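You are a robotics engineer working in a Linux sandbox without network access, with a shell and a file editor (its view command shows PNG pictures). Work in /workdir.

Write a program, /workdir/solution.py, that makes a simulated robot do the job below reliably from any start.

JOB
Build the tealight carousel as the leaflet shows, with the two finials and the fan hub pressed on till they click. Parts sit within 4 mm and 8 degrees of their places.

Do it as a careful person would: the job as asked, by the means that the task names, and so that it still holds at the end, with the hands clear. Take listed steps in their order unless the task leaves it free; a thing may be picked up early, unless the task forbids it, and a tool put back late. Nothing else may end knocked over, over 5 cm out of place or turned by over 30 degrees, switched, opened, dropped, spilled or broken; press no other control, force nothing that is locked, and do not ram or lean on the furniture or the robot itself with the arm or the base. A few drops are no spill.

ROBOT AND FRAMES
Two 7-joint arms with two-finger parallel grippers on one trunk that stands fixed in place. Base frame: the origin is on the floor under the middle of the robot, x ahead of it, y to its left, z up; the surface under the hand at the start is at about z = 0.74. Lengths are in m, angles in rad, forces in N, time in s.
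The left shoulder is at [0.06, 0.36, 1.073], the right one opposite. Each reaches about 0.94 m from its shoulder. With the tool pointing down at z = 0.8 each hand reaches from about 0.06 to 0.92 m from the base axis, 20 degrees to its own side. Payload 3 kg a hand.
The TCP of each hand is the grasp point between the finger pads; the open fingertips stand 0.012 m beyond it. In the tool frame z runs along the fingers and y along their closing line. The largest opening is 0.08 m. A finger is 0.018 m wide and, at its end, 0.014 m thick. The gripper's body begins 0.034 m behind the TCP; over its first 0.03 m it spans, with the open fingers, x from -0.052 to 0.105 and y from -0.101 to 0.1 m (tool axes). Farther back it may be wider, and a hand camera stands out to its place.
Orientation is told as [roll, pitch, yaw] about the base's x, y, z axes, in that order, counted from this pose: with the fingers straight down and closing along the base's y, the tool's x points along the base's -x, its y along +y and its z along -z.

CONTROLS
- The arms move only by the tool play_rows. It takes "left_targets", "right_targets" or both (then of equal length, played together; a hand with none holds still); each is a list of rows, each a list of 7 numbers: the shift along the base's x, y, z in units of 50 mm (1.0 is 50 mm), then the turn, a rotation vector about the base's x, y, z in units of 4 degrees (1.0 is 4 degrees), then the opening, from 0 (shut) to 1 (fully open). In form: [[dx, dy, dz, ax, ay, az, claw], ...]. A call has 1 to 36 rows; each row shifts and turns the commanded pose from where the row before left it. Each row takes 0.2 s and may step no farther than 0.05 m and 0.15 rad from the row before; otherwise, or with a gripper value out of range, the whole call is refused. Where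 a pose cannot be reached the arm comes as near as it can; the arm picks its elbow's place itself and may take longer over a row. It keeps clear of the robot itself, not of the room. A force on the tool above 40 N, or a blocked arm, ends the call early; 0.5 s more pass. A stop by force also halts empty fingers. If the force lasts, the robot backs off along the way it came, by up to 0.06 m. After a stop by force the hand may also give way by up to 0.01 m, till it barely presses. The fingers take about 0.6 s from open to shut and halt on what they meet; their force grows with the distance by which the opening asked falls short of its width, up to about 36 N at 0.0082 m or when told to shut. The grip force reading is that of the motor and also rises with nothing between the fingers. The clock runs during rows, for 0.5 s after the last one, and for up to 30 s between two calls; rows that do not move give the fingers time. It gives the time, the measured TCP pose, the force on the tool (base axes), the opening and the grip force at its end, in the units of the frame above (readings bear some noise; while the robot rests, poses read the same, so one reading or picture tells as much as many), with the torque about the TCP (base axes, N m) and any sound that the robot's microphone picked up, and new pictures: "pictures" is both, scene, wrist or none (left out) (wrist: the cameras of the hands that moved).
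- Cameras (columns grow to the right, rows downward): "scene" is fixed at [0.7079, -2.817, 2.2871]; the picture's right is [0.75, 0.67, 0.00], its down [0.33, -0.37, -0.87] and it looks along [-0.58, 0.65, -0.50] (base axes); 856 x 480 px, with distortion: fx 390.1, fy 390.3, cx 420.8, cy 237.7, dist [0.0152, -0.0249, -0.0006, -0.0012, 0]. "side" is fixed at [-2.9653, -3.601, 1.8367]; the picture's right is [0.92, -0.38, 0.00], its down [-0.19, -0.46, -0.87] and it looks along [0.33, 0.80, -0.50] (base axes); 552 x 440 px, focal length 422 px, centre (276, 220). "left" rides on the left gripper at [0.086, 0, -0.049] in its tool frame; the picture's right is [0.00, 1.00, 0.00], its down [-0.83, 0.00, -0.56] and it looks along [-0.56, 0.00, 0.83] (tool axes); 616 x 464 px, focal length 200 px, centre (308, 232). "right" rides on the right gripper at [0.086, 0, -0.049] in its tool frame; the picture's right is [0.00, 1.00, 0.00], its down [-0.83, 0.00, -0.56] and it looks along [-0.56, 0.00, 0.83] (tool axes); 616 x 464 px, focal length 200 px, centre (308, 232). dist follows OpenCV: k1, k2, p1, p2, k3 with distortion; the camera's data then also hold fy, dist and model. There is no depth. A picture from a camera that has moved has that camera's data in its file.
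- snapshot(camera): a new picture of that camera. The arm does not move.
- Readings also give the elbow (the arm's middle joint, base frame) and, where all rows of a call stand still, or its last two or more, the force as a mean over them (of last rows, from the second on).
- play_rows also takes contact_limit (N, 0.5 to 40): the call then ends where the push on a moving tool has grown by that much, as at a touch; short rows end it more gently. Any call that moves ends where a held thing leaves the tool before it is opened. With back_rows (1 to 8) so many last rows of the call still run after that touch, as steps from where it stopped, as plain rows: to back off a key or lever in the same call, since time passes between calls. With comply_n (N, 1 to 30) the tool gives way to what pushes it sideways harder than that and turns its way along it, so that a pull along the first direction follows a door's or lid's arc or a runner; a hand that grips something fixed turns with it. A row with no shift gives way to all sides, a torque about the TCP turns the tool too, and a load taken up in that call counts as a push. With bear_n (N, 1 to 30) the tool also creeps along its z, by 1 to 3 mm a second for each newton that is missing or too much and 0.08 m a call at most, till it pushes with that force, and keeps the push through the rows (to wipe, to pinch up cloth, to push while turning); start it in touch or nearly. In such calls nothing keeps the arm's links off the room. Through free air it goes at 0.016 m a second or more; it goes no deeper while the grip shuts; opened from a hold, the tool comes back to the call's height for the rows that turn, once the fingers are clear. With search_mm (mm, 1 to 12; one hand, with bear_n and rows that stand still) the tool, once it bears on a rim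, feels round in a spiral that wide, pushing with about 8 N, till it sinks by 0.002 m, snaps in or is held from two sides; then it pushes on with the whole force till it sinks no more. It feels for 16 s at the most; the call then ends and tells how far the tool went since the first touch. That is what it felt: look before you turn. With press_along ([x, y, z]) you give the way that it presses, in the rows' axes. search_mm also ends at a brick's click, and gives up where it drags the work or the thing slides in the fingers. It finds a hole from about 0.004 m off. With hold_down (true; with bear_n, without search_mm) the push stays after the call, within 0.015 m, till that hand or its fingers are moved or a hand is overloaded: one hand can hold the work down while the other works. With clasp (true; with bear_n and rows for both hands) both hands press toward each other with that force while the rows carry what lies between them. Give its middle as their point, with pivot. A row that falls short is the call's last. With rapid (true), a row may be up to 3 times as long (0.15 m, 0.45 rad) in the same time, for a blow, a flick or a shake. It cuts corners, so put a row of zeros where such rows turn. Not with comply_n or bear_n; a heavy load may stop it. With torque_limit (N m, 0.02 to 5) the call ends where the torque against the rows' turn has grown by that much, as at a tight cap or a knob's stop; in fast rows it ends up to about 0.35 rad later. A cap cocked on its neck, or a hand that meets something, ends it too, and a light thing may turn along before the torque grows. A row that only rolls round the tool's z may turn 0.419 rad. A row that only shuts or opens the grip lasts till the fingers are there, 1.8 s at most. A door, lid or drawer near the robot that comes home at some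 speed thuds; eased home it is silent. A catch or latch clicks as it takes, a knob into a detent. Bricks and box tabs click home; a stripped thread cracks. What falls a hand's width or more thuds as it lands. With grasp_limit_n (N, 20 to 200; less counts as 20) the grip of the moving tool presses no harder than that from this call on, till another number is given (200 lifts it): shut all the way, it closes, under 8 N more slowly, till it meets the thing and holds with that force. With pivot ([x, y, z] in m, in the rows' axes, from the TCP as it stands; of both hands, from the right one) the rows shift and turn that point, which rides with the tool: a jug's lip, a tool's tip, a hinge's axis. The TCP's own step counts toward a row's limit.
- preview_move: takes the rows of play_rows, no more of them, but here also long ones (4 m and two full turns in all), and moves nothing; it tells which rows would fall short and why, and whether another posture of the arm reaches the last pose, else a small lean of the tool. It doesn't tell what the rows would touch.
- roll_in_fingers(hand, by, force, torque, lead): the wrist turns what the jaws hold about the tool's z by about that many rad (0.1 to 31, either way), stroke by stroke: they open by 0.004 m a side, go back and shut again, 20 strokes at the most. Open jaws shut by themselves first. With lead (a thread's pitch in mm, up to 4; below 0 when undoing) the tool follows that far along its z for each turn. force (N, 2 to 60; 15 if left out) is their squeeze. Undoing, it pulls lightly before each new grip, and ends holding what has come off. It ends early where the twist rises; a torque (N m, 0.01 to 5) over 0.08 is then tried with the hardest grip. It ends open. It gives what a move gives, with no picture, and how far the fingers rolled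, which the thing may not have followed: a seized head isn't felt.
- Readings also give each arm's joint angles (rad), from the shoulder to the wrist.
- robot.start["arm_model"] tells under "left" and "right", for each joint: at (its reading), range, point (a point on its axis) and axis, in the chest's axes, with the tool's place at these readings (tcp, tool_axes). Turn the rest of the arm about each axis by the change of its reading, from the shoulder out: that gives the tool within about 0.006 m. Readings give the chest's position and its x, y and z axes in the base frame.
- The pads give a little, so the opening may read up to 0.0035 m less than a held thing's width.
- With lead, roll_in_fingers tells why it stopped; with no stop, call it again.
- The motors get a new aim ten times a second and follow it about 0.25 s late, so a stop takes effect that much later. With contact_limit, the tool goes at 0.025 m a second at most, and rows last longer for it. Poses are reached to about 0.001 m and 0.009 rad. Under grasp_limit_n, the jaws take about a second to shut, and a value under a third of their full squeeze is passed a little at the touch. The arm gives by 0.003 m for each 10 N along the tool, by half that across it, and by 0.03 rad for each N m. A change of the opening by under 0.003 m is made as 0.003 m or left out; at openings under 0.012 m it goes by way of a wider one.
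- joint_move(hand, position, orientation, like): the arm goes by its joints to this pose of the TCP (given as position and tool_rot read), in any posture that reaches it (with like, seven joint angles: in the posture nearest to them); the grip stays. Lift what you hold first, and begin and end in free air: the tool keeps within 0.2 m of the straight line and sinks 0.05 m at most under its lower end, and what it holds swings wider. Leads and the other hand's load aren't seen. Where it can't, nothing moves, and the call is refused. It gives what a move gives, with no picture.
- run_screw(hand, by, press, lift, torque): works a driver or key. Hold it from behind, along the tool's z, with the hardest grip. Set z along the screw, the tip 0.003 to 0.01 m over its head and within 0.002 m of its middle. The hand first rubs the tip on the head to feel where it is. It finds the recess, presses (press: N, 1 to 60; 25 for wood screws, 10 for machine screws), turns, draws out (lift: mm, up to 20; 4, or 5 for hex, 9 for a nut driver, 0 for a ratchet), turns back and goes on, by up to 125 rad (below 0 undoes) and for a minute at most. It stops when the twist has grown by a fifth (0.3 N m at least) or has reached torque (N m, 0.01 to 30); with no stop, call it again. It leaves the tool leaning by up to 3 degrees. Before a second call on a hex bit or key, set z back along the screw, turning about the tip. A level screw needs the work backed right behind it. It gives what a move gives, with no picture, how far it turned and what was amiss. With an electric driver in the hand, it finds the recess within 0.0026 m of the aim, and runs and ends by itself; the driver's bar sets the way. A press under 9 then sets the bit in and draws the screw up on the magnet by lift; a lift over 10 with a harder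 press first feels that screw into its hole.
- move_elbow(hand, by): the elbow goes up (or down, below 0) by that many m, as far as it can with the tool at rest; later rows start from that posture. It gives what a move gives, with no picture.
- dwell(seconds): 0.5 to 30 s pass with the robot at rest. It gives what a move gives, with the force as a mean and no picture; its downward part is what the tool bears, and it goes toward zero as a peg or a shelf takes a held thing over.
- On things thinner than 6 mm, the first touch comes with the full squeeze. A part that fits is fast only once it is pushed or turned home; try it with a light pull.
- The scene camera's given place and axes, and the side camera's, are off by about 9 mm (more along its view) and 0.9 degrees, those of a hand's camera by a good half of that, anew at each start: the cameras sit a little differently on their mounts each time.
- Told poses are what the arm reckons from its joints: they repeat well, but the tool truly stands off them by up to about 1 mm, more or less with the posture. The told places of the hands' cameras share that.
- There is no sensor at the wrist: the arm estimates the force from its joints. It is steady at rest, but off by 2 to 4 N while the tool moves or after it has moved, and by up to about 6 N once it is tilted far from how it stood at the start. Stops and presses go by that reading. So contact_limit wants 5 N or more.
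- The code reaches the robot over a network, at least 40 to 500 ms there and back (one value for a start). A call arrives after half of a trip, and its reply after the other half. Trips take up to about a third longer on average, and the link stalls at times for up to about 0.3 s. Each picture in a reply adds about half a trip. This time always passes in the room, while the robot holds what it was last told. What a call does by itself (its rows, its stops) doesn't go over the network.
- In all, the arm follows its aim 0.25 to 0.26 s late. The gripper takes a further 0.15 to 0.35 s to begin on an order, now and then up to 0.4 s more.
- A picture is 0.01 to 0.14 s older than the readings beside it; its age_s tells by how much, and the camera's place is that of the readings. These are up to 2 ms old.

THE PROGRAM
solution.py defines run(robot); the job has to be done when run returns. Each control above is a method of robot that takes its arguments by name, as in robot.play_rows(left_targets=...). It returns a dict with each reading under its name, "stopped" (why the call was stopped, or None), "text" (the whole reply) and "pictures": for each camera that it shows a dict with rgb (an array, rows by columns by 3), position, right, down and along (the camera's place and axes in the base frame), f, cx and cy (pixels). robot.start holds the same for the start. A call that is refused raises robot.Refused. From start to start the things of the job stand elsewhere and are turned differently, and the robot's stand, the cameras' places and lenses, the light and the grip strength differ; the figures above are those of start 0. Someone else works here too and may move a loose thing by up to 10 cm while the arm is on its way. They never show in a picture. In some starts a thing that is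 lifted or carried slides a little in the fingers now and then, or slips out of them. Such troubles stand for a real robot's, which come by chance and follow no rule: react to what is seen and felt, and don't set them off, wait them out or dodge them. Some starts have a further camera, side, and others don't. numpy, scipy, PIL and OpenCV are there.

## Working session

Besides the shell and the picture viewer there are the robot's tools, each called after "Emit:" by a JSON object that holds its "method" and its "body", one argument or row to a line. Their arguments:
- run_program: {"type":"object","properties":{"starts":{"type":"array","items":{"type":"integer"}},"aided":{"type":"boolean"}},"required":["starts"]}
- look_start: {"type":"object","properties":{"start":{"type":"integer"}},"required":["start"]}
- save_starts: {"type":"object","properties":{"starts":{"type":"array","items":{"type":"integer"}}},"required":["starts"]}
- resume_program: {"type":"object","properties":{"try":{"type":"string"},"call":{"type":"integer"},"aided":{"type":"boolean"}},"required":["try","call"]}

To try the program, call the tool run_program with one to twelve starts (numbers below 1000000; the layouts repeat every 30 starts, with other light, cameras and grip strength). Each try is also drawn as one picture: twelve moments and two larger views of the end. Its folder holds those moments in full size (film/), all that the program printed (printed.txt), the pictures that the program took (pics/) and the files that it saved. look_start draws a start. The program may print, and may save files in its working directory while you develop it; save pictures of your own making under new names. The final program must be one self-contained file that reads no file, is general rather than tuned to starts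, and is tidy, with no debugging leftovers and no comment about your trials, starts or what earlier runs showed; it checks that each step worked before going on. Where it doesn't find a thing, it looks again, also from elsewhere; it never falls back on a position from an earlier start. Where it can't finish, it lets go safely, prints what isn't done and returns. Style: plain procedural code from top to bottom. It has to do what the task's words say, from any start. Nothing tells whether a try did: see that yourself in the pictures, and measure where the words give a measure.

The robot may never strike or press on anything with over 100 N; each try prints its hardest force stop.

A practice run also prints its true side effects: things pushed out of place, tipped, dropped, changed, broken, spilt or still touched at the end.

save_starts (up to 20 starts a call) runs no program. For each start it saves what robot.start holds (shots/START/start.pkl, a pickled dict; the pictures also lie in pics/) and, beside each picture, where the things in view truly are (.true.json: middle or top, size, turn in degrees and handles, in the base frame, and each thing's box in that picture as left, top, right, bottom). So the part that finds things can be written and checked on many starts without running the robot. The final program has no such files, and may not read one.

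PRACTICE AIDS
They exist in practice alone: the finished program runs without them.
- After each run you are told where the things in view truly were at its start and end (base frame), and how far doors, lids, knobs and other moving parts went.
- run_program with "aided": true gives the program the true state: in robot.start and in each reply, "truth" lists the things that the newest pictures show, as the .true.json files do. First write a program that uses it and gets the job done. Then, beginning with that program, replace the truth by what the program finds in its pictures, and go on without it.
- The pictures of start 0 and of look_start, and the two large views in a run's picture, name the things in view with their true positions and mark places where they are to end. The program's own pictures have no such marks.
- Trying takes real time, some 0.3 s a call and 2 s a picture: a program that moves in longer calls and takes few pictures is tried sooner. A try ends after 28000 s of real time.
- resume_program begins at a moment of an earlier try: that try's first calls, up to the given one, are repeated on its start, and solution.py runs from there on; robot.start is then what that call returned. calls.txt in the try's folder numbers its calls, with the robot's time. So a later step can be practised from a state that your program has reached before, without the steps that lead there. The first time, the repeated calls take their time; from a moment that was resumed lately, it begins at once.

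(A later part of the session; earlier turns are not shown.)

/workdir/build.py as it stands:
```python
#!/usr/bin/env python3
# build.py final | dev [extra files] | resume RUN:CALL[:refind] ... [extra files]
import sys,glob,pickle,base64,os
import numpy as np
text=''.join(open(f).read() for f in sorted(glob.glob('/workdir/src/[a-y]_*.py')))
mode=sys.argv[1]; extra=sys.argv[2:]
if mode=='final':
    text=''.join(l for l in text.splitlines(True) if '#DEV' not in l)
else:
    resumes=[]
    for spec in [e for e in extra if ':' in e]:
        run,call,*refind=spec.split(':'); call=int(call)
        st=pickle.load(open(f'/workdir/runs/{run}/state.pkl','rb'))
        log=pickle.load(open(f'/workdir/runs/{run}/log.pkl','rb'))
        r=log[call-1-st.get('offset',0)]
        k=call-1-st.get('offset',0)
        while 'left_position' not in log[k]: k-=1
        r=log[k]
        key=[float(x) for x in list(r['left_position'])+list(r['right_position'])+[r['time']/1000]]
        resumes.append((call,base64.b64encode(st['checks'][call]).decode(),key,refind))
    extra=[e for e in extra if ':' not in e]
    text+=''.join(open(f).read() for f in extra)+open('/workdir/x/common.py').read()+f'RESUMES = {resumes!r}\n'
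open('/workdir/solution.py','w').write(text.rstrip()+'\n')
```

View /workdir/runs/068_start241/film.png

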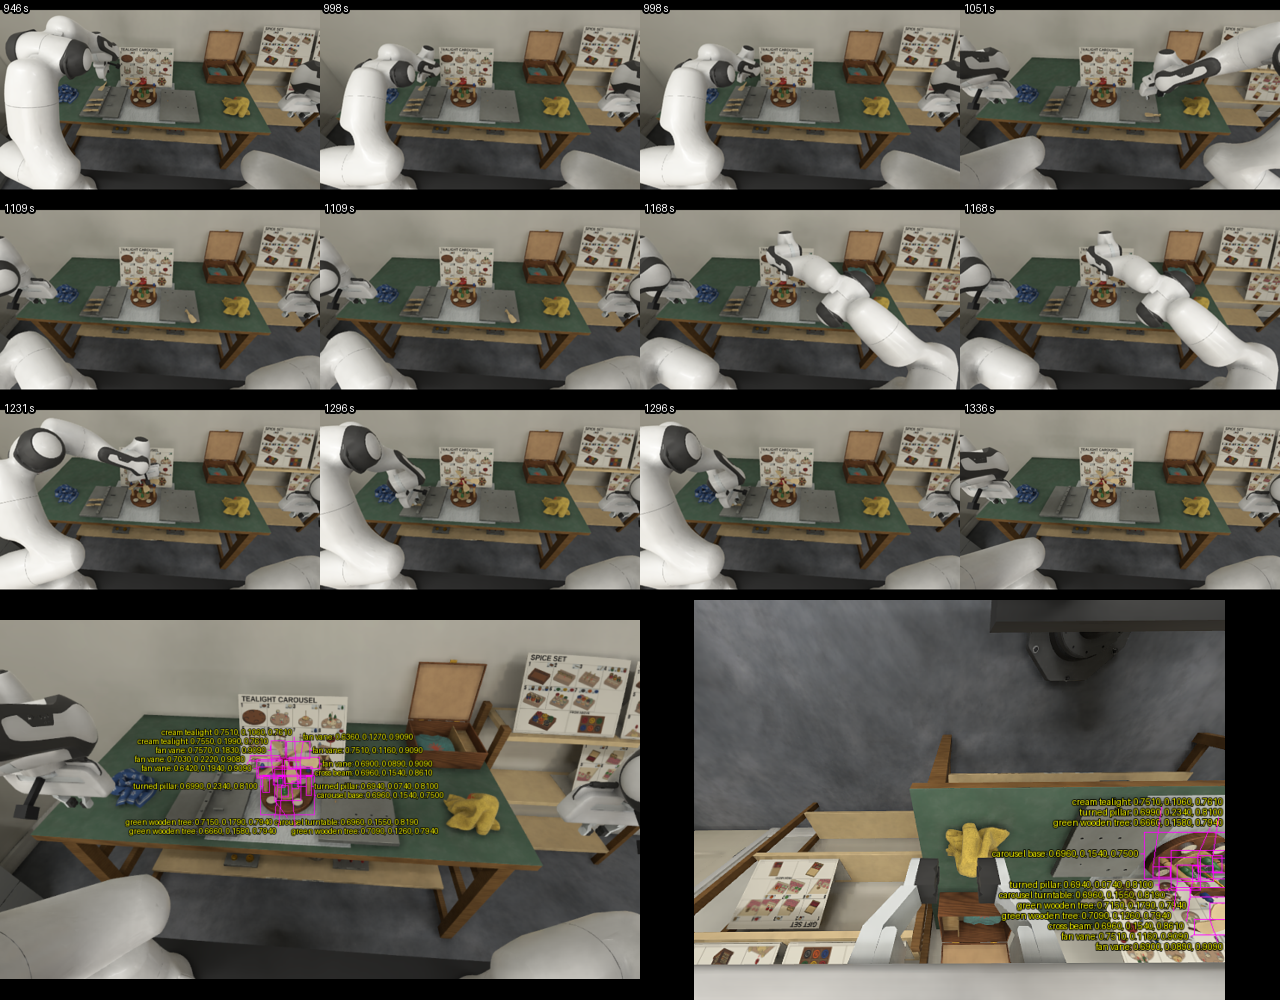

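```bash
cd /workdir && ./build.py final && python3 -m py_compile solution.py && wc -l solution.py && awk 'length>120' solution.py | wc -l && grep -n "note(\|say(\|#DEV\|record(\|checkpoint(\|open(\|pickle\|truth\|print(" solution.py; python3 -m pyflakes solution.py 2>&1 | head; cp solution.py v/solution_069.py; rm -rf v/src_069; cp -r src v/src_069; sed -n 1,330p solution.py
```

```text
1786 solution.py
0
1784:            print("The robot refused a move:", refusal)
1786:    print("Not done: " + ", ".join(undone) if undone else "The carousel is built.")
python3.13: No module named pyflakes
"""Builds the tealight carousel in the leaflet's order with the two hand cameras.

Poses are 4 x 4 matrices in the base frame, lengths are in metres and angles in
degrees. The shapes of the parts and of the hand are written in millimetres.
"""
from functools import lru_cache
from itertools import product
from operator import itemgetter

import cv2
import numpy as np
from numpy.linalg import inv, norm
from scipy.optimize import least_squares
from scipy.spatial import ConvexHull
from scipy.spatial.distance import cdist
from scipy.spatial.transform import Rotation

MM = 0.001
HANDS = ("left", "right")
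UP = np.array([0.0, 0.0, 1.0])


# ---------------------------------------------------------------- geometry

def frame(position=(0, 0, 0), yaw=0.0, pitch=0.0, roll=0.0):
    pose = np.eye(4)
    pose[:3, :3] = Rotation.from_euler("xyz", [roll, pitch, yaw], degrees=True).as_matrix()
    pose[:3, 3] = position
    return pose


def apply(pose, points):
    return np.asarray(points, float) @ pose[:3, :3].T + pose[:3, 3]


def shifted(pose, by):
    result = pose.copy()
    result[..., :3, 3] += by
    return result


def raised(pose, by):
    return shifted(pose, by * UP)


def nudged(pose, step):
    """The pose shifted by step[:3] and turned about its own origin by the rotation vector step[3:]."""
    result = pose.copy()
    result[:3, :3] = Rotation.from_rotvec(step[3:], degrees=True).as_matrix() @ pose[:3, :3]
    result[:3, 3] += step[:3]
    return result


def step_between(start, end):
    turn = Rotation.from_matrix(end[:3, :3] @ start[:3, :3].T).as_rotvec(degrees=True)
    return np.r_[end[:3, 3] - start[:3, 3], turn]


def heading(vector):
    return np.degrees(np.arctan2(vector[..., 1], vector[..., 0]))


def toward(angle):
    return np.array([np.cos(np.radians(angle)), np.sin(np.radians(angle)), 0.0])


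def wrapped(angle, period=360.0):
    return (angle + period / 2) % period - period / 2


def tilt(pose):
    return np.degrees(np.arccos(np.clip(pose[..., 2, 2], -1, 1)))


def apart(a, b):
    """Horizontal distance between two poses."""
    return norm(a[:2, 3] - b[:2, 3])


def ring(radius, z):
    angle = np.linspace(0, 2 * np.pi, int(24 + radius), endpoint=False)
    return MM * np.c_[radius * np.cos(angle), radius * np.sin(angle), np.full(len(angle), z)]


def turned(*profile):
    """Corners of a convex turned piece, given as (radius, height) pairs."""
    return np.vstack([ring(radius, z) for radius, z in profile])


def block(xs, ys, zs):
    return MM * np.array([[x, y, z] for x in xs for y in ys for z in zs], float)


def border(half_x, half_y, z):
    """Points round a rectangle."""
    steps = np.linspace(-0.9, 0.9, 7)
    return np.vstack([block(half_x * steps, (-half_y, half_y), [z]), block((-half_x, half_x), half_y * steps, [z])])


# ---------------------------------------------------------------- the parts

# Colours after white balance: log red/green, log blue/green, tolerance, least and most brightness.
COLOURS = {
    "brown": (0.43, -0.43, 0.15, 0, 9), "pine": (0.16, -0.33, 0.12, 0, 9), "beech": (0.25, -0.44, 0.15, 0, 9),
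    "red": (1.05, -0.08, 0.45, 0, 9), "green": (-0.62, -0.55, 0.29, 0, 9), "blue": (-0.35, 0.55, 0.37, 0, 9),
    "brass": (0.28, -0.90, 0.42, 0, 9), "wax": (0.055, -0.135, 0.07, 0.35, 9), "metal": (0.0, 0.0, 0.12, 0, 9),
    "paper": (0.035, -0.075, 0.08, 0.55, 9), "grey": (0.0, -0.02, 0.08, 0.15, 0.85),
}
PILLAR_SPOTS = [frame([x * MM, 0, 0]) for x in (-80, 80)]
TEALIGHT_SPOTS = [frame(MM * (75 * toward(angle) - 7 * UP)) for angle in (50, 130, 230, 310)]
TREE_SPOTS = [frame(MM * (31 * toward(angle) + 14.5 * UP)) for angle in (30, 150, 270)]
VANE_SPOTS = [frame(MM * (21 * toward(angle) + 25.5 * UP), angle) for angle in range(0, 360, 60)]
BLADE = np.vstack([block([x], (-y, y), (-1.1, 1.1)) for x, y in ((25, 5), (47, 16), (85, 21), (93, 15), (96, 0.1))])
BLADE_SPOT = frame([0, 0, 6 * MM], roll=25)
SHEET = frame(pitch=-60)

# Each thing: its convex pieces with their colours (None: mostly hidden, as a peg in its hole), the outlines of its
# holes, and after how many degrees round its upright axis it looks the same (0: always). Flat things also give points
# just inside and outside their face. A finial is so nearly round that it fits fairly well in any attitude, so it gives
# the one tilt at which it lies and needs more support to be sure.
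PARTS = {
    "base": dict(
        pieces=[("brown", turned((100, -20), (100, -1.5), (98.5, 0)))], period=180,
        holes=[ring(3.0, -1)] + [apply(spot, ring(5.0, -1)) for spot in PILLAR_SPOTS],
        inside=np.vstack([ring(90, 0)[::4], ring(45, 0)[::8]]), outside=ring(112, -10)[::5]),
    "tray": dict(
        pieces=[("grey", block((-150, 150), (-130, 130), (-18, 0)))], period=180, holes=[],
        inside=border(142, 122, 0), outside=border(162, 142, -9)),
    "rack": dict(
        pieces=[("grey", block((-150, 150), (-130, 130), (-18, 0))), (None, block((-140, 140), (1, 17), (0, 16)))],
        period=360, holes=[], inside=border(142, 122, 0), outside=border(162, 142, -9)),
    "leaflet": dict(
        pieces=[("paper", apply(SHEET, block((5, 305), (-211, 211), (-2, 0)))),
                (None, np.vstack([block((8, 205), (-211, 211), [0]), block([160], (-211, 211), [255])]))],
        period=360, holes=[],
        inside=apply(SHEET, np.vstack([block([12], range(-200, 201, 25), [0]),
                                       block(range(30, 300, 30), (-204, 204), [0])])),
        outside=np.vstack([block([-8], range(-200, 201, 25), [0]),
                           apply(SHEET, block(range(20, 150, 20), (-222, 222), [0]))])),
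    "tealight": dict(
        pieces=[("metal", turned((18.9, 0), (18.9, 15)))], period=0, holes=[],
        faces=[("wax", ring(18.7, 15), 1), ("metal", ring(18.4, 0), -1)], shows="wax", facing=1, spot=ring(4, 0)[::7],
        inside=np.vstack([ring(16, 15)[::3], ring(8, 15)[::8]]), outside=ring(23, 15)[::4]),
    "turntable": dict(
        pieces=[("pine", turned((46.5, 3), (47.6, 4), (47.6, 13.5), (46.5, 14.5))),
                ("brass", turned((2.7, 14.5), (2.7, 131), (1.9, 132))),
                (None, turned((2.7, -14), (2.7, 3)))],
        holes=[apply(spot, ring(3.5, -1)) for spot in TREE_SPOTS], period=120, peg="brass"),
    "tree": dict(
        pieces=[("green", turned((11.6, 8.7), (11.6, 16.3), (9, 23))),
                ("green", turned((9.5, 23), (9.5, 27), (5.8, 34))),
                ("green", turned((6.6, 34), (0.3, 47.5))),
                ("beech", turned((7.3, 0), (7.3, 8.7))), (None, turned((3.4, -8), (3.4, 0)))],
        holes=[], period=0, peg="beech"),
    "pillar": dict(
        pieces=[("beech", turned((7.4, 19), (8.6, 35), (8.6, 62), (7.8, 74))),
                ("beech", turned((8.7, 0), (8.7, 9.3), (7, 13))),
                ("beech", turned((7, 13), (8.9, 16.5), (7.4, 20))),
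                ("beech", turned((7.8, 74), (8.9, 79.5), (7, 83))),
                ("beech", turned((7, 83), (8.8, 87), (8.8, 95))),
                ("beech", turned((3.9, 95), (3.9, 114), (3.1, 115))),
                (None, turned((4.8, -14), (4.8, 0)))],
        holes=[], period=0, peg="beech"),
    "beam": dict(
        pieces=[("brown", np.vstack([block((-93, 93), (-11.9, 11.9), (1.4, 10.6)),
                                     block((-91.6, 91.6), (-10.5, 10.5), (0, 12))]))],
        holes=[ring(3.5, 10.3)] + [apply(spot, ring(4.4, 10.3)) for spot in PILLAR_SPOTS], period=180),
    "finial": dict(
        pieces=[("blue", turned((7.5, 0), (7.5, 9.6))),
                ("blue", turned((6.4, 9.6), (6.4, 14.3), (4.3, 18.4), (0.3, 21.9)))],
        holes=[], period=0, lies=90, sure=0.78),
    "hub": dict(
        pieces=[("red", turned((28.3, 10), (29.1, 10.8), (29.1, 24.7), (28.3, 25.5))),
                ("red", turned((11, 0), (11.8, 0.8), (11.8, 10)))],
        holes=[apply(spot, block((-4.7, 4.7), (-3.1, 3.1), [-0.6])) for spot in VANE_SPOTS], period=60),
    "vane": dict(
        pieces=[("pine", apply(BLADE_SPOT, BLADE)),
                ("pine", block((-6.1, 35), (-5, 5), (0, 11.7))),
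                (None, block((-4.5, 4.5), (-2.8, 2.8), (-10.3, 0)))],
        holes=[], period=360, peg="pine",
        inside=np.vstack([block(range(-3, 50, 8), [0], [6]),
                          apply(BLADE_SPOT, block((52, 70, 88), (-13, 0, 13), [0]))]),
        outside=np.vstack([block((-2, 10, 22), (-15, 15), [6]), block((-15, 104), (-6, 0, 6), [6])])),
}
# A tealight that lies on its face is as grey as the table and shows only by the edge of its bottom.
UNDERSIDE = dict(PARTS["tealight"], shows="edge", facing=-1, spot=ring(18.9, 0)[::3], inside=ring(18.9, 0)[::2],
                 outside=np.vstack([ring(12, 0), ring(27, 0)])[::4])


def bare(part):
    """The part with its peg in sight."""
    return dict(part, pieces=[(colour or part["peg"], corners) for colour, corners in part["pieces"]])


# ---------------------------------------------------------------- seeing

CAMERA_PLACE = np.array([0.086, 0.0, -0.049])
FINGERS_DOWN = np.diag([-1.0, 1.0, -1.0, 1.0])
FINGER = [block((-9.5, 9.5), (0, 14), (12.7, -5)),
          np.vstack([block((-10, 10), (6, 15), [-5]), block((-11, 11), (13, 27), (-18, -36))])]


def tool_of(reply, hand):
    roll, pitch, yaw = np.degrees(reply[hand + "_tool_rot"])
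    return frame(reply[hand + "_position"], yaw, pitch, roll) @ FINGERS_DOWN


def make_view(reply, picture, hand, mount, white):
    axes = Rotation.from_matrix(np.c_[picture["right"], picture["down"], picture["along"]]).as_matrix()
    view = dict(hand=hand, tool=tool_of(reply, hand), opening=reply[hand + "_width"], axes=axes, f=picture["f"],
                centre=np.array([picture["cx"], picture["cy"]]) - 0.5, rgb=np.uint8(picture["rgb"]),
                white=np.float32(white), maps={})
    return aim_view(view, mount)


def project(view, points):
    local = (points - view["camera"][:3, 3]) @ view["camera"][:3, :3]
    return view["centre"] + view["f"] * local[..., :2] / np.maximum(local[..., 2:], 0.005)


def sample(image, pixels):
    """An 8-bit image's values, from 0 to 1, at pixel positions of any shape; 0 outside it."""
    flat = np.clip(pixels, -9, 9999).reshape(-1, 2).astype(np.float32)
    grid = np.pad(flat, ((0, 512 - len(flat) % 512), (0, 0))).reshape(-1, 512, 2)
    values = cv2.remap(image, grid, None, cv2.INTER_LINEAR) / np.float32(255)
    return values.reshape(-1, *image.shape[2:])[:len(flat)].reshape(pixels.shape[:-1] + image.shape[2:])


def finger_pieces(opening):
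    return [(corners + [0, opening / 2, 0]) * [1, side, 1] for corners in FINGER for side in (1, -1)]


def place_camera(view, mount):
    view["camera"] = np.eye(4)
    view["camera"][:3, :3] = view["axes"] @ Rotation.from_rotvec(mount[3:], degrees=True).as_matrix()
    view["camera"][:3, 3] = apply(view["tool"], CAMERA_PLACE + mount[:3])


def masked(view, pieces):
    """The view with these pieces, given by their corners in the room, left out of account."""
    free = view["free"].copy()
    for corners in pieces:
        hull = cv2.convexHull(np.clip(project(view, corners), -9999, 9999).round().astype(np.int32))
        cv2.fillConvexPoly(free, hull, 0)
        cv2.polylines(free, [hull], True, 0, 2)
    return dict(view, free=free)


def aim_view(view, mount):
    """Corrects the view's camera by its mounting error and masks the hand out of the picture."""
    place_camera(view, mount)
    view["free"] = np.pad(np.full(np.array(view["rgb"].shape[:2]) - 8, 255, np.uint8), 4)
    hand = finger_pieces(view["opening"]) + [block((-21, 21), (-102, 102), (-35, -70))]
    view["free"] = masked(view, [apply(view["tool"], piece) for piece in hand])["free"]
    return view


def likeness(view, colour):
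    """An 8-bit image of how well the picture matches a colour."""
    if colour not in view["maps"]:
        soft = cv2.GaussianBlur(view["rgb"] / np.float32(255), (0, 0), 1.0) / view["white"] + 0.04
        light = soft.mean(axis=2)
        if colour == "dark":
            match = 1 / (1 + (light / cv2.GaussianBlur(light, (0, 0), 7) / 0.7) ** 4)
        elif colour == "edge":
            match = 1 - 1 / (1 + (cv2.dilate(np.hypot(*np.gradient(np.log(light))), None) / 0.035) ** 2)
        else:
            red, blue, tolerance, least, most = COLOURS[colour]
            distance = np.hypot(np.log(soft[..., 0] / soft[..., 1]) - red, np.log(soft[..., 2] / soft[..., 1]) - blue)
            match = np.clip(0.5 + 5 * np.minimum(light - least, most - light), 0, 1) / (1 + (distance / tolerance) ** 4)
        view["maps"][colour] = np.uint8(255 * match + 0.5)
    return view["maps"][colour]


def trace(view, pose, corners):
    """Points along a convex piece's outline in the picture: in the part's frame, as pixels, and their normals."""
    pixels = project(view, apply(pose, corners))
    order = cv2.convexHull(pixels.astype(np.float32), returnPoints=False)[:, 0]
    order = np.r_[order, order[0]]
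    sides = np.diff(pixels[order], axis=0)
    lengths = norm(sides, axis=1) + 1e-9
    ends = np.cumsum(lengths)
    along = np.linspace(0, ends[-1], int(np.clip(ends[-1] / 2.5, 10, 160)), endpoint=False) + 1e-6
    side = np.minimum(np.searchsorted(ends, along), len(ends) - 1)
    share = (1 - (ends[side] - along) / lengths[side])[:, None]
    points = corners[order[side]] * (1 - share) + corners[order[side + 1]] * share
    normals = sides[side][:, ::-1] * [1, -1] / lengths[side, None]
    return points, project(view, apply(pose, points)), normals


def covered(pixels, outline):
    """Which pixels lie within a traced outline."""
    _, rim, normals = outline
    return ((pixels[:, None] - rim) * normals).sum(axis=2).max(axis=1) < 0


def outlines(view, part, pose):
    """The visible outlines of a part as (colour, points, pixels, normals)."""
    traces = [trace(view, pose, corners) for _, corners in part["pieces"]]
    result = []
    for (colour, _), own in zip(part["pieces"], traces):
        keep = np.ones(len(own[0]), bool)
        for other in traces:
            if other is not own:
                keep &= ~covered(own[1] + 0.3 * own[2], other)
        if colour in COLOURS:
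            result.append((colour, *(array[keep] for array in own)))
    for colour, corners, side in [("dark", hole, 1) for hole in part["holes"]] + part.get("faces", []):
        sight = view["camera"][:3, 3] - apply(pose, corners.mean(axis=0))
        if side * sight @ pose[:3, 2] > (0.15 if colour == "wax" else 0.45) * norm(sight):
            result.append((colour, *trace(view, pose, corners)))
    return result


def find_edges(view, part, pose, span):
    """Looks up to span pixels across the part's outline for its true edge.

    Gives one row for each outline point in view: the point (3), its edge's pixel (2), the normal (2) and a weight.
    """
    rows = [np.zeros((0, 8))]
    offsets = np.arange(-span - 2.5, span + 2.6, 0.5)
    for colour, points, pixels, normals in outlines(view, part, pose):
        seen = sample(view["free"], pixels) > 0.99
        if not seen.any():
            continue
        points, pixels, normals = points[seen], pixels[seen], normals[seen]
        across = pixels[:, None] + normals[:, None] * offsets[:, None]
        along = normals[:, None, ::-1] * [0.8, -0.8]
        rgb = sum(sample(view["rgb"], across + side * along) for side in (-1, 0, 1)) / (3 * view["white"])
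        match = sample(likeness(view, colour), across) * sample(view["free"], across)
```

Emit:
{"method": "run_program", "body": {
  "starts": [245,246,247,248,249,250,251,252,253,254,255,256],
  "aided": false
}}

```text
start 245: the program ran to its end; ended at 1350 s after 763 calls; force stops 0; side effects: none; picture: runs/069_start245/film.png
truly, at the start (base frame, m): carousel base middle [0.527, 0.151, 0.75], turned -85.0 degrees; carousel turntable middle [0.579, -0.17, 0.817], turned -91.0 degrees; green wooden tree middle [0.464, -0.103, 0.778], turned -91.0 degrees; green wooden tree middle [0.548, -0.275, 0.768], turned -88.0 degrees; green wooden tree middle [0.461, -0.209, 0.778], turned -91.0 degrees; turned pillar middle [0.612, -0.013, 0.808], turned -91.0 degrees; turned pillar middle [0.611, -0.069, 0.808], turned -91.0 degrees; cross beam middle [0.488, 0.383, 0.772], turned 0.0 degrees; fan vane middle [0.368, 0.479, 0.775], turned 90.0 degrees; fan vane middle [0.416, 0.479, 0.775], turned 90.0 degrees; fan vane middle [0.464, 0.479, 0.775], turned 90.0 degrees; fan vane middle [0.512, 0.479, 0.775], turned 90.0 degrees; fan vane middle [0.56, 0.479, 0.775], turned 90.0 degrees; fan vane middle [0.608, 0.479, 0.775], turned 90.0 degrees; cream tealight middle [0.32, 0.326, 0.759], turned -88.0 degrees; cream tealight middle [0.453, 0.322, 0.766], turned -90.0 degrees
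truly, at the end (base frame, m): carousel base middle [0.527, 0.15, 0.75], turned -85.0 degrees; carousel turntable middle [0.527, 0.15, 0.819], turned -86.0 degrees; green wooden tree middle [0.541, 0.178, 0.794], turned 50.0 degrees; green wooden tree middle [0.497, 0.148, 0.794], turned -24.0 degrees; green wooden tree middle [0.545, 0.125, 0.794], turned 2.0 degrees; turned pillar middle [0.521, 0.23, 0.81], turned -70.0 degrees; turned pillar middle [0.534, 0.07, 0.81], turned -86.0 degrees; cross beam middle [0.528, 0.15, 0.861], turned -85.0 degrees; fan vane middle [0.588, 0.123, 0.909], turned -25.0 degrees; fan vane middle [0.534, 0.084, 0.909], turned -85.0 degrees; fan vane middle [0.582, 0.189, 0.909], turned 35.0 degrees; fan vane middle [0.467, 0.178, 0.909], turned 155.0 degrees; fan vane middle [0.521, 0.217, 0.909], turned 95.0 degrees; fan vane middle [0.473, 0.112, 0.909], turned -145.0 degrees; cream tealight middle [0.581, 0.202, 0.761], turned -90.0 degrees; cream tealight middle [0.466, 0.192, 0.761], turned -114.0 degrees
The carousel is built.

start 246: the program ran to its end; ended at 1120 s after 679 calls; force stops 0; side effects: none; picture: runs/069_start246/film.png
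truly, at the start (base frame, m): carousel base middle [0.519, 0.014, 0.75], turned -91.0 degrees; carousel turntable middle [0.57, -0.315, 0.817], turned -90.0 degrees; green wooden tree middle [0.453, -0.25, 0.778], turned -90.0 degrees; green wooden tree middle [0.453, -0.303, 0.778], turned -90.0 degrees; green wooden tree middle [0.508, -0.424, 0.768], turned 147.0 degrees; turned pillar middle [0.6, -0.157, 0.808], turned -90.0 degrees; turned pillar middle [0.6, -0.213, 0.808], turned -90.0 degrees; cross beam middle [0.493, 0.246, 0.772], turned -1.0 degrees; fan vane middle [0.375, 0.344, 0.775], turned 89.0 degrees; fan vane middle [0.423, 0.343, 0.775], turned 89.0 degrees; fan vane middle [0.471, 0.342, 0.775], turned 89.0 degrees; fan vane middle [0.519, 0.341, 0.775], turned 89.0 degrees; fan vane middle [0.567, 0.341, 0.775], turned 89.0 degrees; fan vane middle [0.615, 0.34, 0.775], turned 89.0 degrees; cream tealight middle [0.367, 0.181, 0.766], turned 24.0 degrees; cream tealight middle [0.45, 0.139, 0.759], turned 0.0 degrees
truly, at the end (base frame, m): carousel base middle [0.519, 0.01, 0.75], turned -93.0 degrees; carousel turntable middle [0.519, 0.01, 0.819], turned -94.0 degrees; green wooden tree middle [0.533, -0.018, 0.794], turned 175.0 degrees; green wooden tree middle [0.488, 0.012, 0.794], turned -2.0 degrees; green wooden tree middle [0.536, 0.036, 0.794], turned -156.0 degrees; turned pillar middle [0.515, -0.07, 0.81], turned -79.0 degrees; turned pillar middle [0.523, 0.09, 0.81], turned -33.0 degrees; cross beam middle [0.519, 0.01, 0.861], turned -93.0 degrees; fan vane middle [0.513, -0.057, 0.908], turned -95.0 degrees; fan vane middle [0.574, -0.029, 0.909], turned -35.0 degrees; fan vane middle [0.525, 0.076, 0.909], turned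 85.0 degrees; fan vane middle [0.58, 0.038, 0.909], turned 25.0 degrees; fan vane middle [0.459, -0.019, 0.909], turned -155.0 degrees; fan vane middle [0.464, 0.048, 0.909], turned 145.0 degrees; cream tealight middle [0.465, 0.06, 0.761], turned 26.0 degrees; cream tealight middle [0.573, -0.041, 0.761], turned -3.0 degrees
The carousel is built.

start 247: the program ran to its end; ended at 1101 s after 674 calls; force stops 0; side effects: none; picture: runs/069_start247/film.png
truly, at the start (base frame, m): carousel base middle [0.537, 0.119, 0.75], turned -93.0 degrees; carousel turntable middle [0.62, -0.215, 0.817], turned -90.0 degrees; green wooden tree middle [0.503, -0.15, 0.778], turned -90.0 degrees; green wooden tree middle [0.503, -0.203, 0.778], turned -90.0 degrees; green wooden tree middle [0.438, -0.307, 0.768], turned 45.0 degrees; turned pillar middle [0.65, -0.057, 0.808], turned -90.0 degrees; turned pillar middle [0.65, -0.113, 0.808], turned -90.0 degrees; cross beam middle [0.547, 0.362, 0.772], turned 6.0 degrees; fan vane middle [0.418, 0.445, 0.775], turned 96.0 degrees; fan vane middle [0.465, 0.45, 0.775], turned 96.0 degrees; fan vane middle [0.513, 0.455, 0.775], turned 96.0 degrees; fan vane middle [0.561, 0.46, 0.775], turned 96.0 degrees; fan vane middle [0.609, 0.465, 0.775], turned 96.0 degrees; fan vane middle [0.656, 0.47, 0.775], turned 96.0 degrees; cream tealight middle [0.457, 0.272, 0.766], turned 114.0 degrees; cream tealight middle [0.518, 0.298, 0.766], turned -84.0 degrees
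truly, at the end (base frame, m): carousel base middle [0.538, 0.119, 0.75], turned -93.0 degrees; carousel turntable middle [0.537, 0.119, 0.819], turned -95.0 degrees; green wooden tree middle [0.556, 0.145, 0.794], turned 101.0 degrees; green wooden tree middle [0.551, 0.091, 0.794], turned 82.0 degrees; green wooden tree middle [0.507, 0.122, 0.794], turned 102.0 degrees; turned pillar middle [0.542, 0.199, 0.81], turned -78.0 degrees; turned pillar middle [0.533, 0.039, 0.81], turned -79.0 degrees; cross beam middle [0.538, 0.118, 0.861], turned -94.0 degrees; fan vane middle [0.597, 0.149, 0.909], turned 27.0 degrees; fan vane middle [0.541, 0.186, 0.909], turned 87.0 degrees; fan vane middle [0.481, 0.156, 0.909], turned 147.0 degrees; fan vane middle [0.478, 0.089, 0.909], turned -153.0 degrees; fan vane middle [0.533, 0.052, 0.909], turned -93.0 degrees; fan vane middle [0.593, 0.083, 0.909], turned -33.0 degrees; cream tealight middle [0.478, 0.074, 0.761], turned 93.0 degrees; cream tealight middle [0.598, 0.162, 0.761], turned -87.0 degrees
The carousel is built.

start 248: the program ran to its end; ended at 1179 s after 721 calls; force stops 0; side effects: none; picture: runs/069_start248/film.png
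truly, at the start (base frame, m): carousel base middle [0.652, 0.106, 0.75], turned -89.0 degrees; carousel turntable middle [0.67, -0.215, 0.817], turned -90.0 degrees; green wooden tree middle [0.506, -0.302, 0.768], turned -93.0 degrees; green wooden tree middle [0.553, -0.203, 0.778], turned -90.0 degrees; green wooden tree middle [0.55, -0.326, 0.768], turned -147.0 degrees; turned pillar middle [0.7, -0.057, 0.808], turned -90.0 degrees; turned pillar middle [0.7, -0.113, 0.808], turned -90.0 degrees; cross beam middle [0.591, 0.349, 0.772], turned 1.0 degrees; fan vane middle [0.469, 0.442, 0.775], turned 91.0 degrees; fan vane middle [0.517, 0.443, 0.775], turned 91.0 degrees; fan vane middle [0.565, 0.444, 0.775], turned 91.0 degrees; fan vane middle [0.613, 0.445, 0.775], turned 91.0 degrees; fan vane middle [0.661, 0.446, 0.775], turned 91.0 degrees; fan vane middle [0.709, 0.447, 0.775], turned 91.0 degrees; cream tealight middle [0.461, 0.276, 0.766], turned 36.0 degrees; cream tealight middle [0.558, 0.287, 0.766], turned -89.0 degrees
truly, at the end (base frame, m): carousel base middle [0.652, 0.105, 0.75], turned -89.0 degrees; carousel turntable middle [0.653, 0.105, 0.819], turned -90.0 degrees; green wooden tree middle [0.668, 0.078, 0.794], turned 146.0 degrees; green wooden tree middle [0.668, 0.132, 0.794], turned 97.0 degrees; green wooden tree middle [0.622, 0.105, 0.794], turned -42.0 degrees; turned pillar middle [0.652, 0.185, 0.81], turned -75.0 degrees; turned pillar middle [0.653, 0.025, 0.81], turned -73.0 degrees; cross beam middle [0.653, 0.106, 0.861], turned -89.0 degrees; fan vane middle [0.655, 0.038, 0.909], turned -89.0 degrees; fan vane middle [0.712, 0.072, 0.908], turned -29.0 degrees; fan vane middle [0.597, 0.07, 0.909],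 turned -149.0 degrees; fan vane middle [0.653, 0.172, 0.909], turned 91.0 degrees; fan vane middle [0.596, 0.137, 0.909], turned 151.0 degrees; fan vane middle [0.711, 0.139, 0.908], turned 31.0 degrees; cream tealight middle [0.71, 0.153, 0.761], turned 37.0 degrees; cream tealight middle [0.71, 0.058, 0.761], turned -74.0 degrees
The carousel is built.

start 249: the program ran to its end; ended at 1155 s after 709 calls; force stops 0; side effects: none; picture: runs/069_start249/film.png
truly, at the start (base frame, m): carousel base middle [0.529, 0.051, 0.75], turned -94.0 degrees; carousel turntable middle [0.62, -0.265, 0.817], turned -90.0 degrees; green wooden tree middle [0.503, -0.2, 0.778], turned -90.0 degrees; green wooden tree middle [0.476, -0.354, 0.768], turned 41.0 degrees; green wooden tree middle [0.503, -0.306, 0.778], turned -90.0 degrees; turned pillar middle [0.65, -0.107, 0.808], turned -90.0 degrees; turned pillar middle [0.65, -0.163, 0.808], turned -90.0 degrees; cross beam middle [0.538, 0.283, 0.772], turned 0.0 degrees; fan vane middle [0.418, 0.379, 0.775], turned 90.0 degrees; fan vane middle [0.466, 0.379, 0.775], turned 90.0 degrees; fan vane middle [0.514, 0.379, 0.775], turned 90.0 degrees; fan vane middle [0.562, 0.379, 0.775], turned 90.0 degrees; fan vane middle [0.61, 0.379, 0.775], turned 90.0 degrees; fan vane middle [0.658, 0.379, 0.775], turned 90.0 degrees; cream tealight middle [0.44, 0.208, 0.766], turned 104.0 degrees; cream tealight middle [0.515, 0.186, 0.759], turned -7.0 degrees
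truly, at the end (base frame, m): carousel base middle [0.532, 0.052, 0.75], turned -97.0 degrees; carousel turntable middle [0.532, 0.052, 0.819], turned -97.0 degrees; green wooden tree middle [0.545, 0.024, 0.794], turned 173.0 degrees; green wooden tree middle [0.502, 0.056, 0.794], turned -100.0 degrees; green wooden tree middle [0.551, 0.077, 0.794], turned -52.0 degrees; turned pillar middle [0.522, -0.027, 0.81], turned -83.0 degrees; turned pillar middle [0.542, 0.132, 0.81], turned -39.0 degrees; cross beam middle [0.532, 0.052, 0.861], turned -97.0 degrees; fan vane middle [0.525, -0.015, 0.908], turned -97.0 degrees; fan vane middle [0.471, 0.025, 0.909], turned -157.0 degrees; fan vane middle [0.541, 0.118, 0.909], turned 83.0 degrees; fan vane middle [0.479, 0.092, 0.909], turned 143.0 degrees; fan vane middle [0.594, 0.078, 0.909], turned 23.0 degrees; fan vane middle [0.586, 0.011, 0.908], turned -37.0 degrees; cream tealight middle [0.471, 0.012, 0.761], turned 83.0 degrees; cream tealight middle [0.595, 0.092, 0.761], turned -23.0 degrees
The carousel is built.

start 250: the program ran to its end; ended at 1212 s after 723 calls; force stops 0; side effects: none; picture: runs/069_start250/film.png
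truly, at the start (base frame, m): carousel base middle [0.428, 0.109, 0.75], turned -81.0 degrees; carousel turntable middle [0.52, -0.215, 0.817], turned -90.0 degrees; green wooden tree middle [0.339, -0.319, 0.768], turned 128.0 degrees; green wooden tree middle [0.403, -0.203, 0.778], turned -90.0 degrees; green wooden tree middle [0.403, -0.256, 0.778], turned -90.0 degrees; turned pillar middle [0.55, -0.057, 0.808], turned -90.0 degrees; turned pillar middle [0.55, -0.113, 0.808], turned -90.0 degrees; cross beam middle [0.437, 0.335, 0.772], turned 0.0 degrees; fan vane middle [0.316, 0.43, 0.775], turned 90.0 degrees; fan vane middle [0.364, 0.43, 0.775], turned 90.0 degrees; fan vane middle [0.412, 0.431, 0.775], turned 90.0 degrees; fan vane middle [0.46, 0.431, 0.775], turned 90.0 degrees; fan vane middle [0.508, 0.431, 0.775], turned 90.0 degrees; fan vane middle [0.556, 0.431, 0.775], turned 90.0 degrees; cream tealight middle [0.269, 0.342, 0.759], turned 93.0 degrees; cream tealight middle [0.402, 0.274, 0.766], turned -90.0 degrees
truly, at the end (base frame, m): carousel base middle [0.428, 0.109, 0.75], turned -81.0 degrees; carousel turntable middle [0.428, 0.11, 0.819], turned -82.0 degrees; green wooden tree middle [0.448, 0.085, 0.794], turned -8.0 degrees; green wooden tree middle [0.44, 0.138, 0.794], turned -76.0 degrees; turned pillar middle [0.416, 0.188, 0.81], turned -35.0 degrees; turned pillar middle [0.441, 0.03, 0.81], turned -82.0 degrees; cross beam middle [0.429, 0.11, 0.861], turned 99.0 degrees; fan vane middle [0.491, 0.085, 0.909], turned -22.0 degrees; fan vane middle [0.438, 0.044, 0.909], turned -82.0 degrees; fan vane middle [0.481, 0.151, 0.909], turned 38.0 degrees; fan vane middle [0.419, 0.176, 0.909], turned 98.0 degrees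; fan vane middle [0.367, 0.135, 0.909], turned 158.0 degrees; fan vane middle [0.376, 0.068, 0.909], turned -142.0 degrees; cream tealight middle [0.364, 0.147, 0.761], turned 19.0 degrees; cream tealight middle [0.38, 0.053, 0.761], turned -126.0 degrees; cream tealight middle [0.478, 0.165, 0.761], turned -96.0 degrees
The carousel is built.

start 251: the program ran to its end; ended at 1259 s after 683 calls; force stops 0; side effects: none; picture: runs/069_start251/film.png
truly, at the start (base frame, m): carousel base middle [0.665, 0.087, 0.75], turned -90.0 degrees; carousel turntable middle [0.73, -0.229, 0.817], turned -91.0 degrees; green wooden tree middle [0.614, -0.163, 0.778], turned -91.0 degrees; green wooden tree middle [0.613, -0.216, 0.778], turned -91.0 degrees; green wooden tree middle [0.613, -0.269, 0.778], turned -91.0 degrees; turned pillar middle [0.762, -0.071, 0.808], turned -91.0 degrees; turned pillar middle [0.762, -0.127, 0.808], turned -91.0 degrees; cross beam middle [0.647, 0.342, 0.772], turned 3.0 degrees; fan vane middle [0.521, 0.431, 0.775], turned 93.0 degrees; fan vane middle [0.569, 0.434, 0.775], turned 93.0 degrees; fan vane middle [0.617, 0.437, 0.775], turned 93.0 degrees; fan vane middle [0.665, 0.439, 0.775], turned 93.0 degrees; fan vane middle [0.713, 0.442, 0.775], turned 93.0 degrees; fan vane middle [0.761, 0.445, 0.775], turned 93.0 degrees; cream tealight middle [0.504, 0.234, 0.758], turned 103.0 degrees; cream tealight middle [0.626, 0.259, 0.766], turned -71.0 degrees
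truly, at the end (base frame, m): carousel base middle [0.666, 0.086, 0.75], turned -90.0 degrees; carousel turntable middle [0.667, 0.086, 0.819], turned -94.0 degrees; green wooden tree middle [0.684, 0.111, 0.794], turned 117.0 degrees; green wooden tree middle [0.68, 0.058, 0.794], turned 174.0 degrees; green wooden tree middle [0.636, 0.089, 0.794], turned -4.0 degrees; turned pillar middle [0.666, 0.006, 0.81], turned -93.0 degrees; turned pillar middle [0.667, 0.166, 0.81], turned -75.0 degrees; cross beam middle [0.666, 0.086, 0.861], turned -90.0 degrees; fan vane middle [0.724, 0.05, 0.908], turned -32.0 degrees; fan vane middle [0.726, 0.117, 0.909], turned 28.0 degrees; fan vane middle [0.67, 0.152, 0.909], turned 88.0 degrees; fan vane middle [0.611, 0.121, 0.909], turned 148.0 degrees; fan vane middle [0.608, 0.054, 0.909], turned -152.0 degrees; fan vane middle [0.665, 0.019, 0.909], turned -92.0 degrees; cream tealight middle [0.724, 0.134, 0.761], turned 114.0 degrees; cream tealight middle [0.61, 0.133, 0.761], turned -70.0 degrees
The carousel is built.

start 252: the program ran to its end; ended at 1115 s after 674 calls; force stops 0; side effects: none; picture: runs/069_start252/film.png
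truly, at the start (base frame, m): carousel base middle [0.504, 0.057, 0.75], turned -92.0 degrees; carousel turntable middle [0.588, -0.257, 0.817], turned -87.0 degrees; green wooden tree middle [0.468, -0.197, 0.778], turned -87.0 degrees; green wooden tree middle [0.566, -0.37, 0.768], turned 39.0 degrees; green wooden tree middle [0.473, -0.303, 0.778], turned -87.0 degrees; turned pillar middle [0.611, -0.097, 0.808], turned -87.0 degrees; turned pillar middle [0.613, -0.153, 0.808], turned -87.0 degrees; cross beam middle [0.483, 0.281, 0.772], turned -2.0 degrees; fan vane middle [0.366, 0.381, 0.775], turned 88.0 degrees; fan vane middle [0.414, 0.379, 0.775], turned 88.0 degrees; fan vane middle [0.462, 0.377, 0.775], turned 88.0 degrees; fan vane middle [0.51, 0.376, 0.775], turned 88.0 degrees; fan vane middle [0.558, 0.374, 0.775], turned 88.0 degrees; fan vane middle [0.606, 0.372, 0.775], turned 88.0 degrees; cream tealight middle [0.346, 0.214, 0.766], turned 31.0 degrees; cream tealight middle [0.419, 0.2, 0.766], turned -53.0 degrees
truly, at the end (base frame, m): carousel base middle [0.505, 0.056, 0.75], turned -92.0 degrees; carousel turntable middle [0.505, 0.056, 0.819], turned -92.0 degrees; green wooden tree middle [0.522, 0.083, 0.794], turned -75.0 degrees; green wooden tree middle [0.474, 0.058, 0.794], turned 143.0 degrees; green wooden tree middle [0.519, 0.029, 0.794], turned -19.0 degrees; turned pillar middle [0.508, 0.136, 0.81], turned -43.0 degrees; turned pillar middle [0.502, -0.023, 0.81], turned -60.0 degrees; cross beam middle [0.505, 0.057, 0.861], turned -93.0 degrees; fan vane middle [0.561, 0.019, 0.908], turned -33.0 degrees; fan vane middle [0.502, -0.011, 0.909], turned -94.0 degrees; fan vane middle [0.565, 0.086, 0.909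], turned 26.0 degrees; fan vane middle [0.446, 0.026, 0.909], turned -154.0 degrees; fan vane middle [0.51, 0.123, 0.909], turned 86.0 degrees; fan vane middle [0.45, 0.093, 0.909], turned 146.0 degrees; cream tealight middle [0.564, 0.102, 0.761], turned 28.0 degrees; cream tealight middle [0.56, 0.006, 0.761], turned -55.0 degrees
The carousel is built.

start 253: the program ran to its end; ended at 1313 s after 795 calls; force stops 0; side effects: none; picture: runs/069_start253/film.png
truly, at the start (base frame, m): carousel base middle [0.484, -0.005, 0.75], turned -93.0 degrees; carousel turntable middle [0.57, -0.315, 0.817], turned -90.0 degrees; green wooden tree middle [0.453, -0.25, 0.778], turned -90.0 degrees; green wooden tree middle [0.453, -0.303, 0.778], turned -90.0 degrees; green wooden tree middle [0.427, -0.422, 0.768], turned 4.0 degrees; turned pillar middle [0.6, -0.157, 0.808], turned -90.0 degrees; turned pillar middle [0.6, -0.213, 0.808], turned -90.0 degrees; cross beam middle [0.491, 0.235, 0.772], turned -2.0 degrees; fan vane middle [0.375, 0.335, 0.775], turned 88.0 degrees; fan vane middle [0.423, 0.333, 0.775], turned 88.0 degrees; fan vane middle [0.471, 0.331, 0.775], turned 88.0 degrees; fan vane middle [0.519, 0.33, 0.775], turned 88.0 degrees; fan vane middle [0.567, 0.328, 0.775], turned 88.0 degrees; fan vane middle [0.615, 0.326, 0.775], turned 88.0 degrees; cream tealight middle [0.391, 0.137, 0.758], turned -91.0 degrees; cream tealight middle [0.472, 0.186, 0.766], turned 6.0 degrees
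truly, at the end (base frame, m): carousel base middle [0.484, -0.005, 0.75], turned -93.0 degrees; carousel turntable middle [0.484, -0.005, 0.819], turned -91.0 degrees; green wooden tree middle [0.453, -0.004, 0.794], turned -1.0 degrees; green wooden tree middle [0.499, -0.032, 0.794], turned 178.0 degrees; green wooden tree middle [0.5, 0.022, 0.794], turned 64.0 degrees; turned pillar middle [0.481, -0.085, 0.81], turned -78.0 degrees; turned pillar middle [0.488, 0.075, 0.81], turned -31.0 degrees; cross beam middle [0.485, -0.005, 0.861], turned -93.0 degrees; fan vane middle [0.483, -0.072, 0.908], turned -91.0 degrees; fan vane middle [0.543, 0.027, 0.909], turned 29.0 degrees; fan vane middle [0.427, 0.03, 0.909], turned 149.0 degrees; fan vane middle [0.541, -0.04, 0.909], turned -31.0 degrees; fan vane middle [0.486, 0.062, 0.909], turned 89.0 degrees; fan vane middle [0.425, -0.037, 0.909], turned -151.0 degrees; cream tealight middle [0.429, 0.046, 0.761], turned -109.0 degrees; cream tealight middle [0.543, 0.04, 0.761], turned -12.0 degrees
The carousel is built.

start 254: the program ran to its end; ended at 1111 s after 641 calls; force stops 0; side effects: none; picture: runs/069_start254/film.png
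truly, at the start (base frame, m): carousel base middle [0.623, 0.058, 0.75], turned -92.0 degrees; carousel turntable middle [0.67, -0.265, 0.817], turned -90.0 degrees; green wooden tree middle [0.553, -0.2, 0.778], turned -90.0 degrees; green wooden tree middle [0.553, -0.253, 0.778], turned -90.0 degrees; green wooden tree middle [0.518, -0.358, 0.768], turned 21.0 degrees; turned pillar middle [0.7, -0.107, 0.808], turned -90.0 degrees; turned pillar middle [0.7, -0.163, 0.808], turned -90.0 degrees; cross beam middle [0.589, 0.28, 0.772], turned 1.0 degrees; fan vane middle [0.468, 0.374, 0.775], turned 91.0 degrees; fan vane middle [0.516, 0.375, 0.775], turned 91.0 degrees; fan vane middle [0.564, 0.376, 0.775], turned 91.0 degrees; fan vane middle [0.612, 0.376, 0.775], turned 91.0 degrees; fan vane middle [0.66, 0.377, 0.775], turned 91.0 degrees; fan vane middle [0.708, 0.377, 0.775], turned 91.0 degrees; cream tealight middle [0.492, 0.201, 0.766], turned 90.0 degrees; cream tealight middle [0.555, 0.219, 0.766], turned -89.0 degrees
truly, at the end (base frame, m): carousel base middle [0.624, 0.058, 0.75], turned -91.0 degrees; carousel turntable middle [0.624, 0.058, 0.819], turned -94.0 degrees; green wooden tree middle [0.641, 0.084, 0.794], turned -62.0 degrees; green wooden tree middle [0.638, 0.031, 0.794], turned 174.0 degrees; green wooden tree middle [0.593, 0.06, 0.794], turned 95.0 degrees; turned pillar middle [0.622, -0.022, 0.81], turned -77.0 degrees; turned pillar middle [0.626, 0.138, 0.81], turned -76.0 degrees; cross beam middle [0.624, 0.058, 0.861], turned -91.0 degrees; fan vane middle [0.681, 0.023, 0.909], turned -31.0 degrees; fan vane middle [0.623, -0.009, 0.909], turned -91.0 degrees; fan vane middle [0.682, 0.09, 0.909], turned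 29.0 degrees; fan vane middle [0.567, 0.092, 0.909], turned 149.0 degrees; fan vane middle [0.625, 0.125, 0.909], turned 89.0 degrees; fan vane middle [0.565, 0.025, 0.909], turned -151.0 degrees; cream tealight middle [0.683, 0.104, 0.761], turned 89.0 degrees; cream tealight middle [0.568, 0.106, 0.761], turned -105.0 degrees
The carousel is built.

start 255: the program ran to its end; ended at 1188 s after 671 calls; force stops 0; side effects: none; picture: runs/069_start255/film.png
truly, at the start (base frame, m): carousel base middle [0.668, 0.11, 0.75], turned -90.0 degrees; carousel turntable middle [0.72, -0.215, 0.817], turned -90.0 degrees; green wooden tree middle [0.603, -0.15, 0.778], turned -90.0 degrees; green wooden tree middle [0.603, -0.203, 0.778], turned -90.0 degrees; green wooden tree middle [0.64, -0.325, 0.768], turned -85.0 degrees; turned pillar middle [0.75, -0.057, 0.808], turned -90.0 degrees; turned pillar middle [0.75, -0.113, 0.808], turned -90.0 degrees; cross beam middle [0.638, 0.333, 0.772], turned 0.0 degrees; fan vane middle [0.518, 0.429, 0.775], turned 90.0 degrees; fan vane middle [0.566, 0.429, 0.775], turned 90.0 degrees; fan vane middle [0.614, 0.429, 0.775], turned 90.0 degrees; fan vane middle [0.662, 0.429, 0.775], turned 90.0 degrees; fan vane middle [0.71, 0.429, 0.775], turned 90.0 degrees; fan vane middle [0.758, 0.429, 0.775], turned 90.0 degrees; cream tealight middle [0.49, 0.281, 0.766], turned 5.0 degrees; cream tealight middle [0.603, 0.272, 0.766], turned -90.0 degrees
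truly, at the end (base frame, m): carousel base middle [0.669, 0.109, 0.75], turned -90.0 degrees; carousel turntable middle [0.669, 0.109, 0.819], turned -93.0 degrees; green wooden tree middle [0.685, 0.135, 0.794], turned 120.0 degrees; green wooden tree middle [0.683, 0.082, 0.794], turned 177.0 degrees; green wooden tree middle [0.638, 0.111, 0.794], turned 18.0 degrees; turned pillar middle [0.669, 0.189, 0.81], turned -72.0 degrees; turned pillar middle [0.669, 0.03, 0.81], turned -77.0 degrees; cross beam middle [0.669, 0.109, 0.861], turned -90.0 degrees; fan vane middle [0.727, 0.143, 0.909], turned 30.0 degrees; fan vane middle [0.727, 0.076, 0.908], turned -30.0 degrees; fan vane middle [0.612, 0.076, 0.909], turned -150.0 degrees; fan vane middle [0.669, 0.176, 0.909], turned 90.0 degrees; fan vane middle [0.611, 0.142, 0.909], turned 150.0 degrees; fan vane middle [0.67, 0.042, 0.909], turned -90.0 degrees; cream tealight middle [0.727, 0.157, 0.761], turned 5.0 degrees; cream tealight middle [0.612, 0.156, 0.761], turned -91.0 degrees
The carousel is built.

start 256: the program ran to its end; ended at 1283 s after 767 calls; force stops 0; side effects: none; picture: runs/069_start256/film.png
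truly, at the start (base frame, m): carousel base middle [0.581, 0.009, 0.75], turned -89.0 degrees; carousel turntable middle [0.62, -0.315, 0.817], turned -90.0 degrees; green wooden tree middle [0.503, -0.25, 0.778], turned -90.0 degrees; green wooden tree middle [0.576, -0.425, 0.768], turned -148.0 degrees; green wooden tree middle [0.503, -0.356, 0.778], turned -90.0 degrees; turned pillar middle [0.65, -0.157, 0.808], turned -90.0 degrees; turned pillar middle [0.65, -0.213, 0.808], turned -90.0 degrees; cross beam middle [0.538, 0.233, 0.772], turned 0.0 degrees; fan vane middle [0.418, 0.329, 0.775], turned 90.0 degrees; fan vane middle [0.466, 0.329, 0.775], turned 90.0 degrees; fan vane middle [0.514, 0.329, 0.775], turned 90.0 degrees; fan vane middle [0.562, 0.329, 0.775], turned 90.0 degrees; fan vane middle [0.61, 0.329, 0.775], turned 90.0 degrees; fan vane middle [0.658, 0.329, 0.775], turned 90.0 degrees; cream tealight middle [0.401, 0.153, 0.766], turned 19.0 degrees; cream tealight middle [0.497, 0.154, 0.766], turned -143.0 degrees
truly, at the end (base frame, m): carousel base middle [0.58, 0.015, 0.75], turned -91.0 degrees; carousel turntable middle [0.58, 0.015, 0.819], turned -90.0 degrees; green wooden tree middle [0.595, 0.043, 0.794], turned -59.0 degrees; green wooden tree middle [0.549, 0.015, 0.794], turned -27.0 degrees; green wooden tree middle [0.596, -0.012, 0.794], turned -166.0 degrees; turned pillar middle [0.581, 0.095, 0.81], turned -93.0 degrees; turned pillar middle [0.579, -0.065, 0.81], turned -77.0 degrees; cross beam middle [0.58, 0.015, 0.861], turned -91.0 degrees; fan vane middle [0.639, -0.016, 0.909], turned -28.0 degrees; fan vane middle [0.582, -0.051, 0.909], turned -88.0 degrees; fan vane middle [0.523, -0.02, 0.909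], turned -148.0 degrees; fan vane middle [0.637, 0.051, 0.909], turned 32.0 degrees; fan vane middle [0.578, 0.082, 0.909], turned 92.0 degrees; fan vane middle [0.521, 0.047, 0.909], turned 152.0 degrees; cream tealight middle [0.525, 0.063, 0.761], turned 18.0 degrees; cream tealight middle [0.523, -0.032, 0.761], turned -160.0 degrees
The carousel is built.
```

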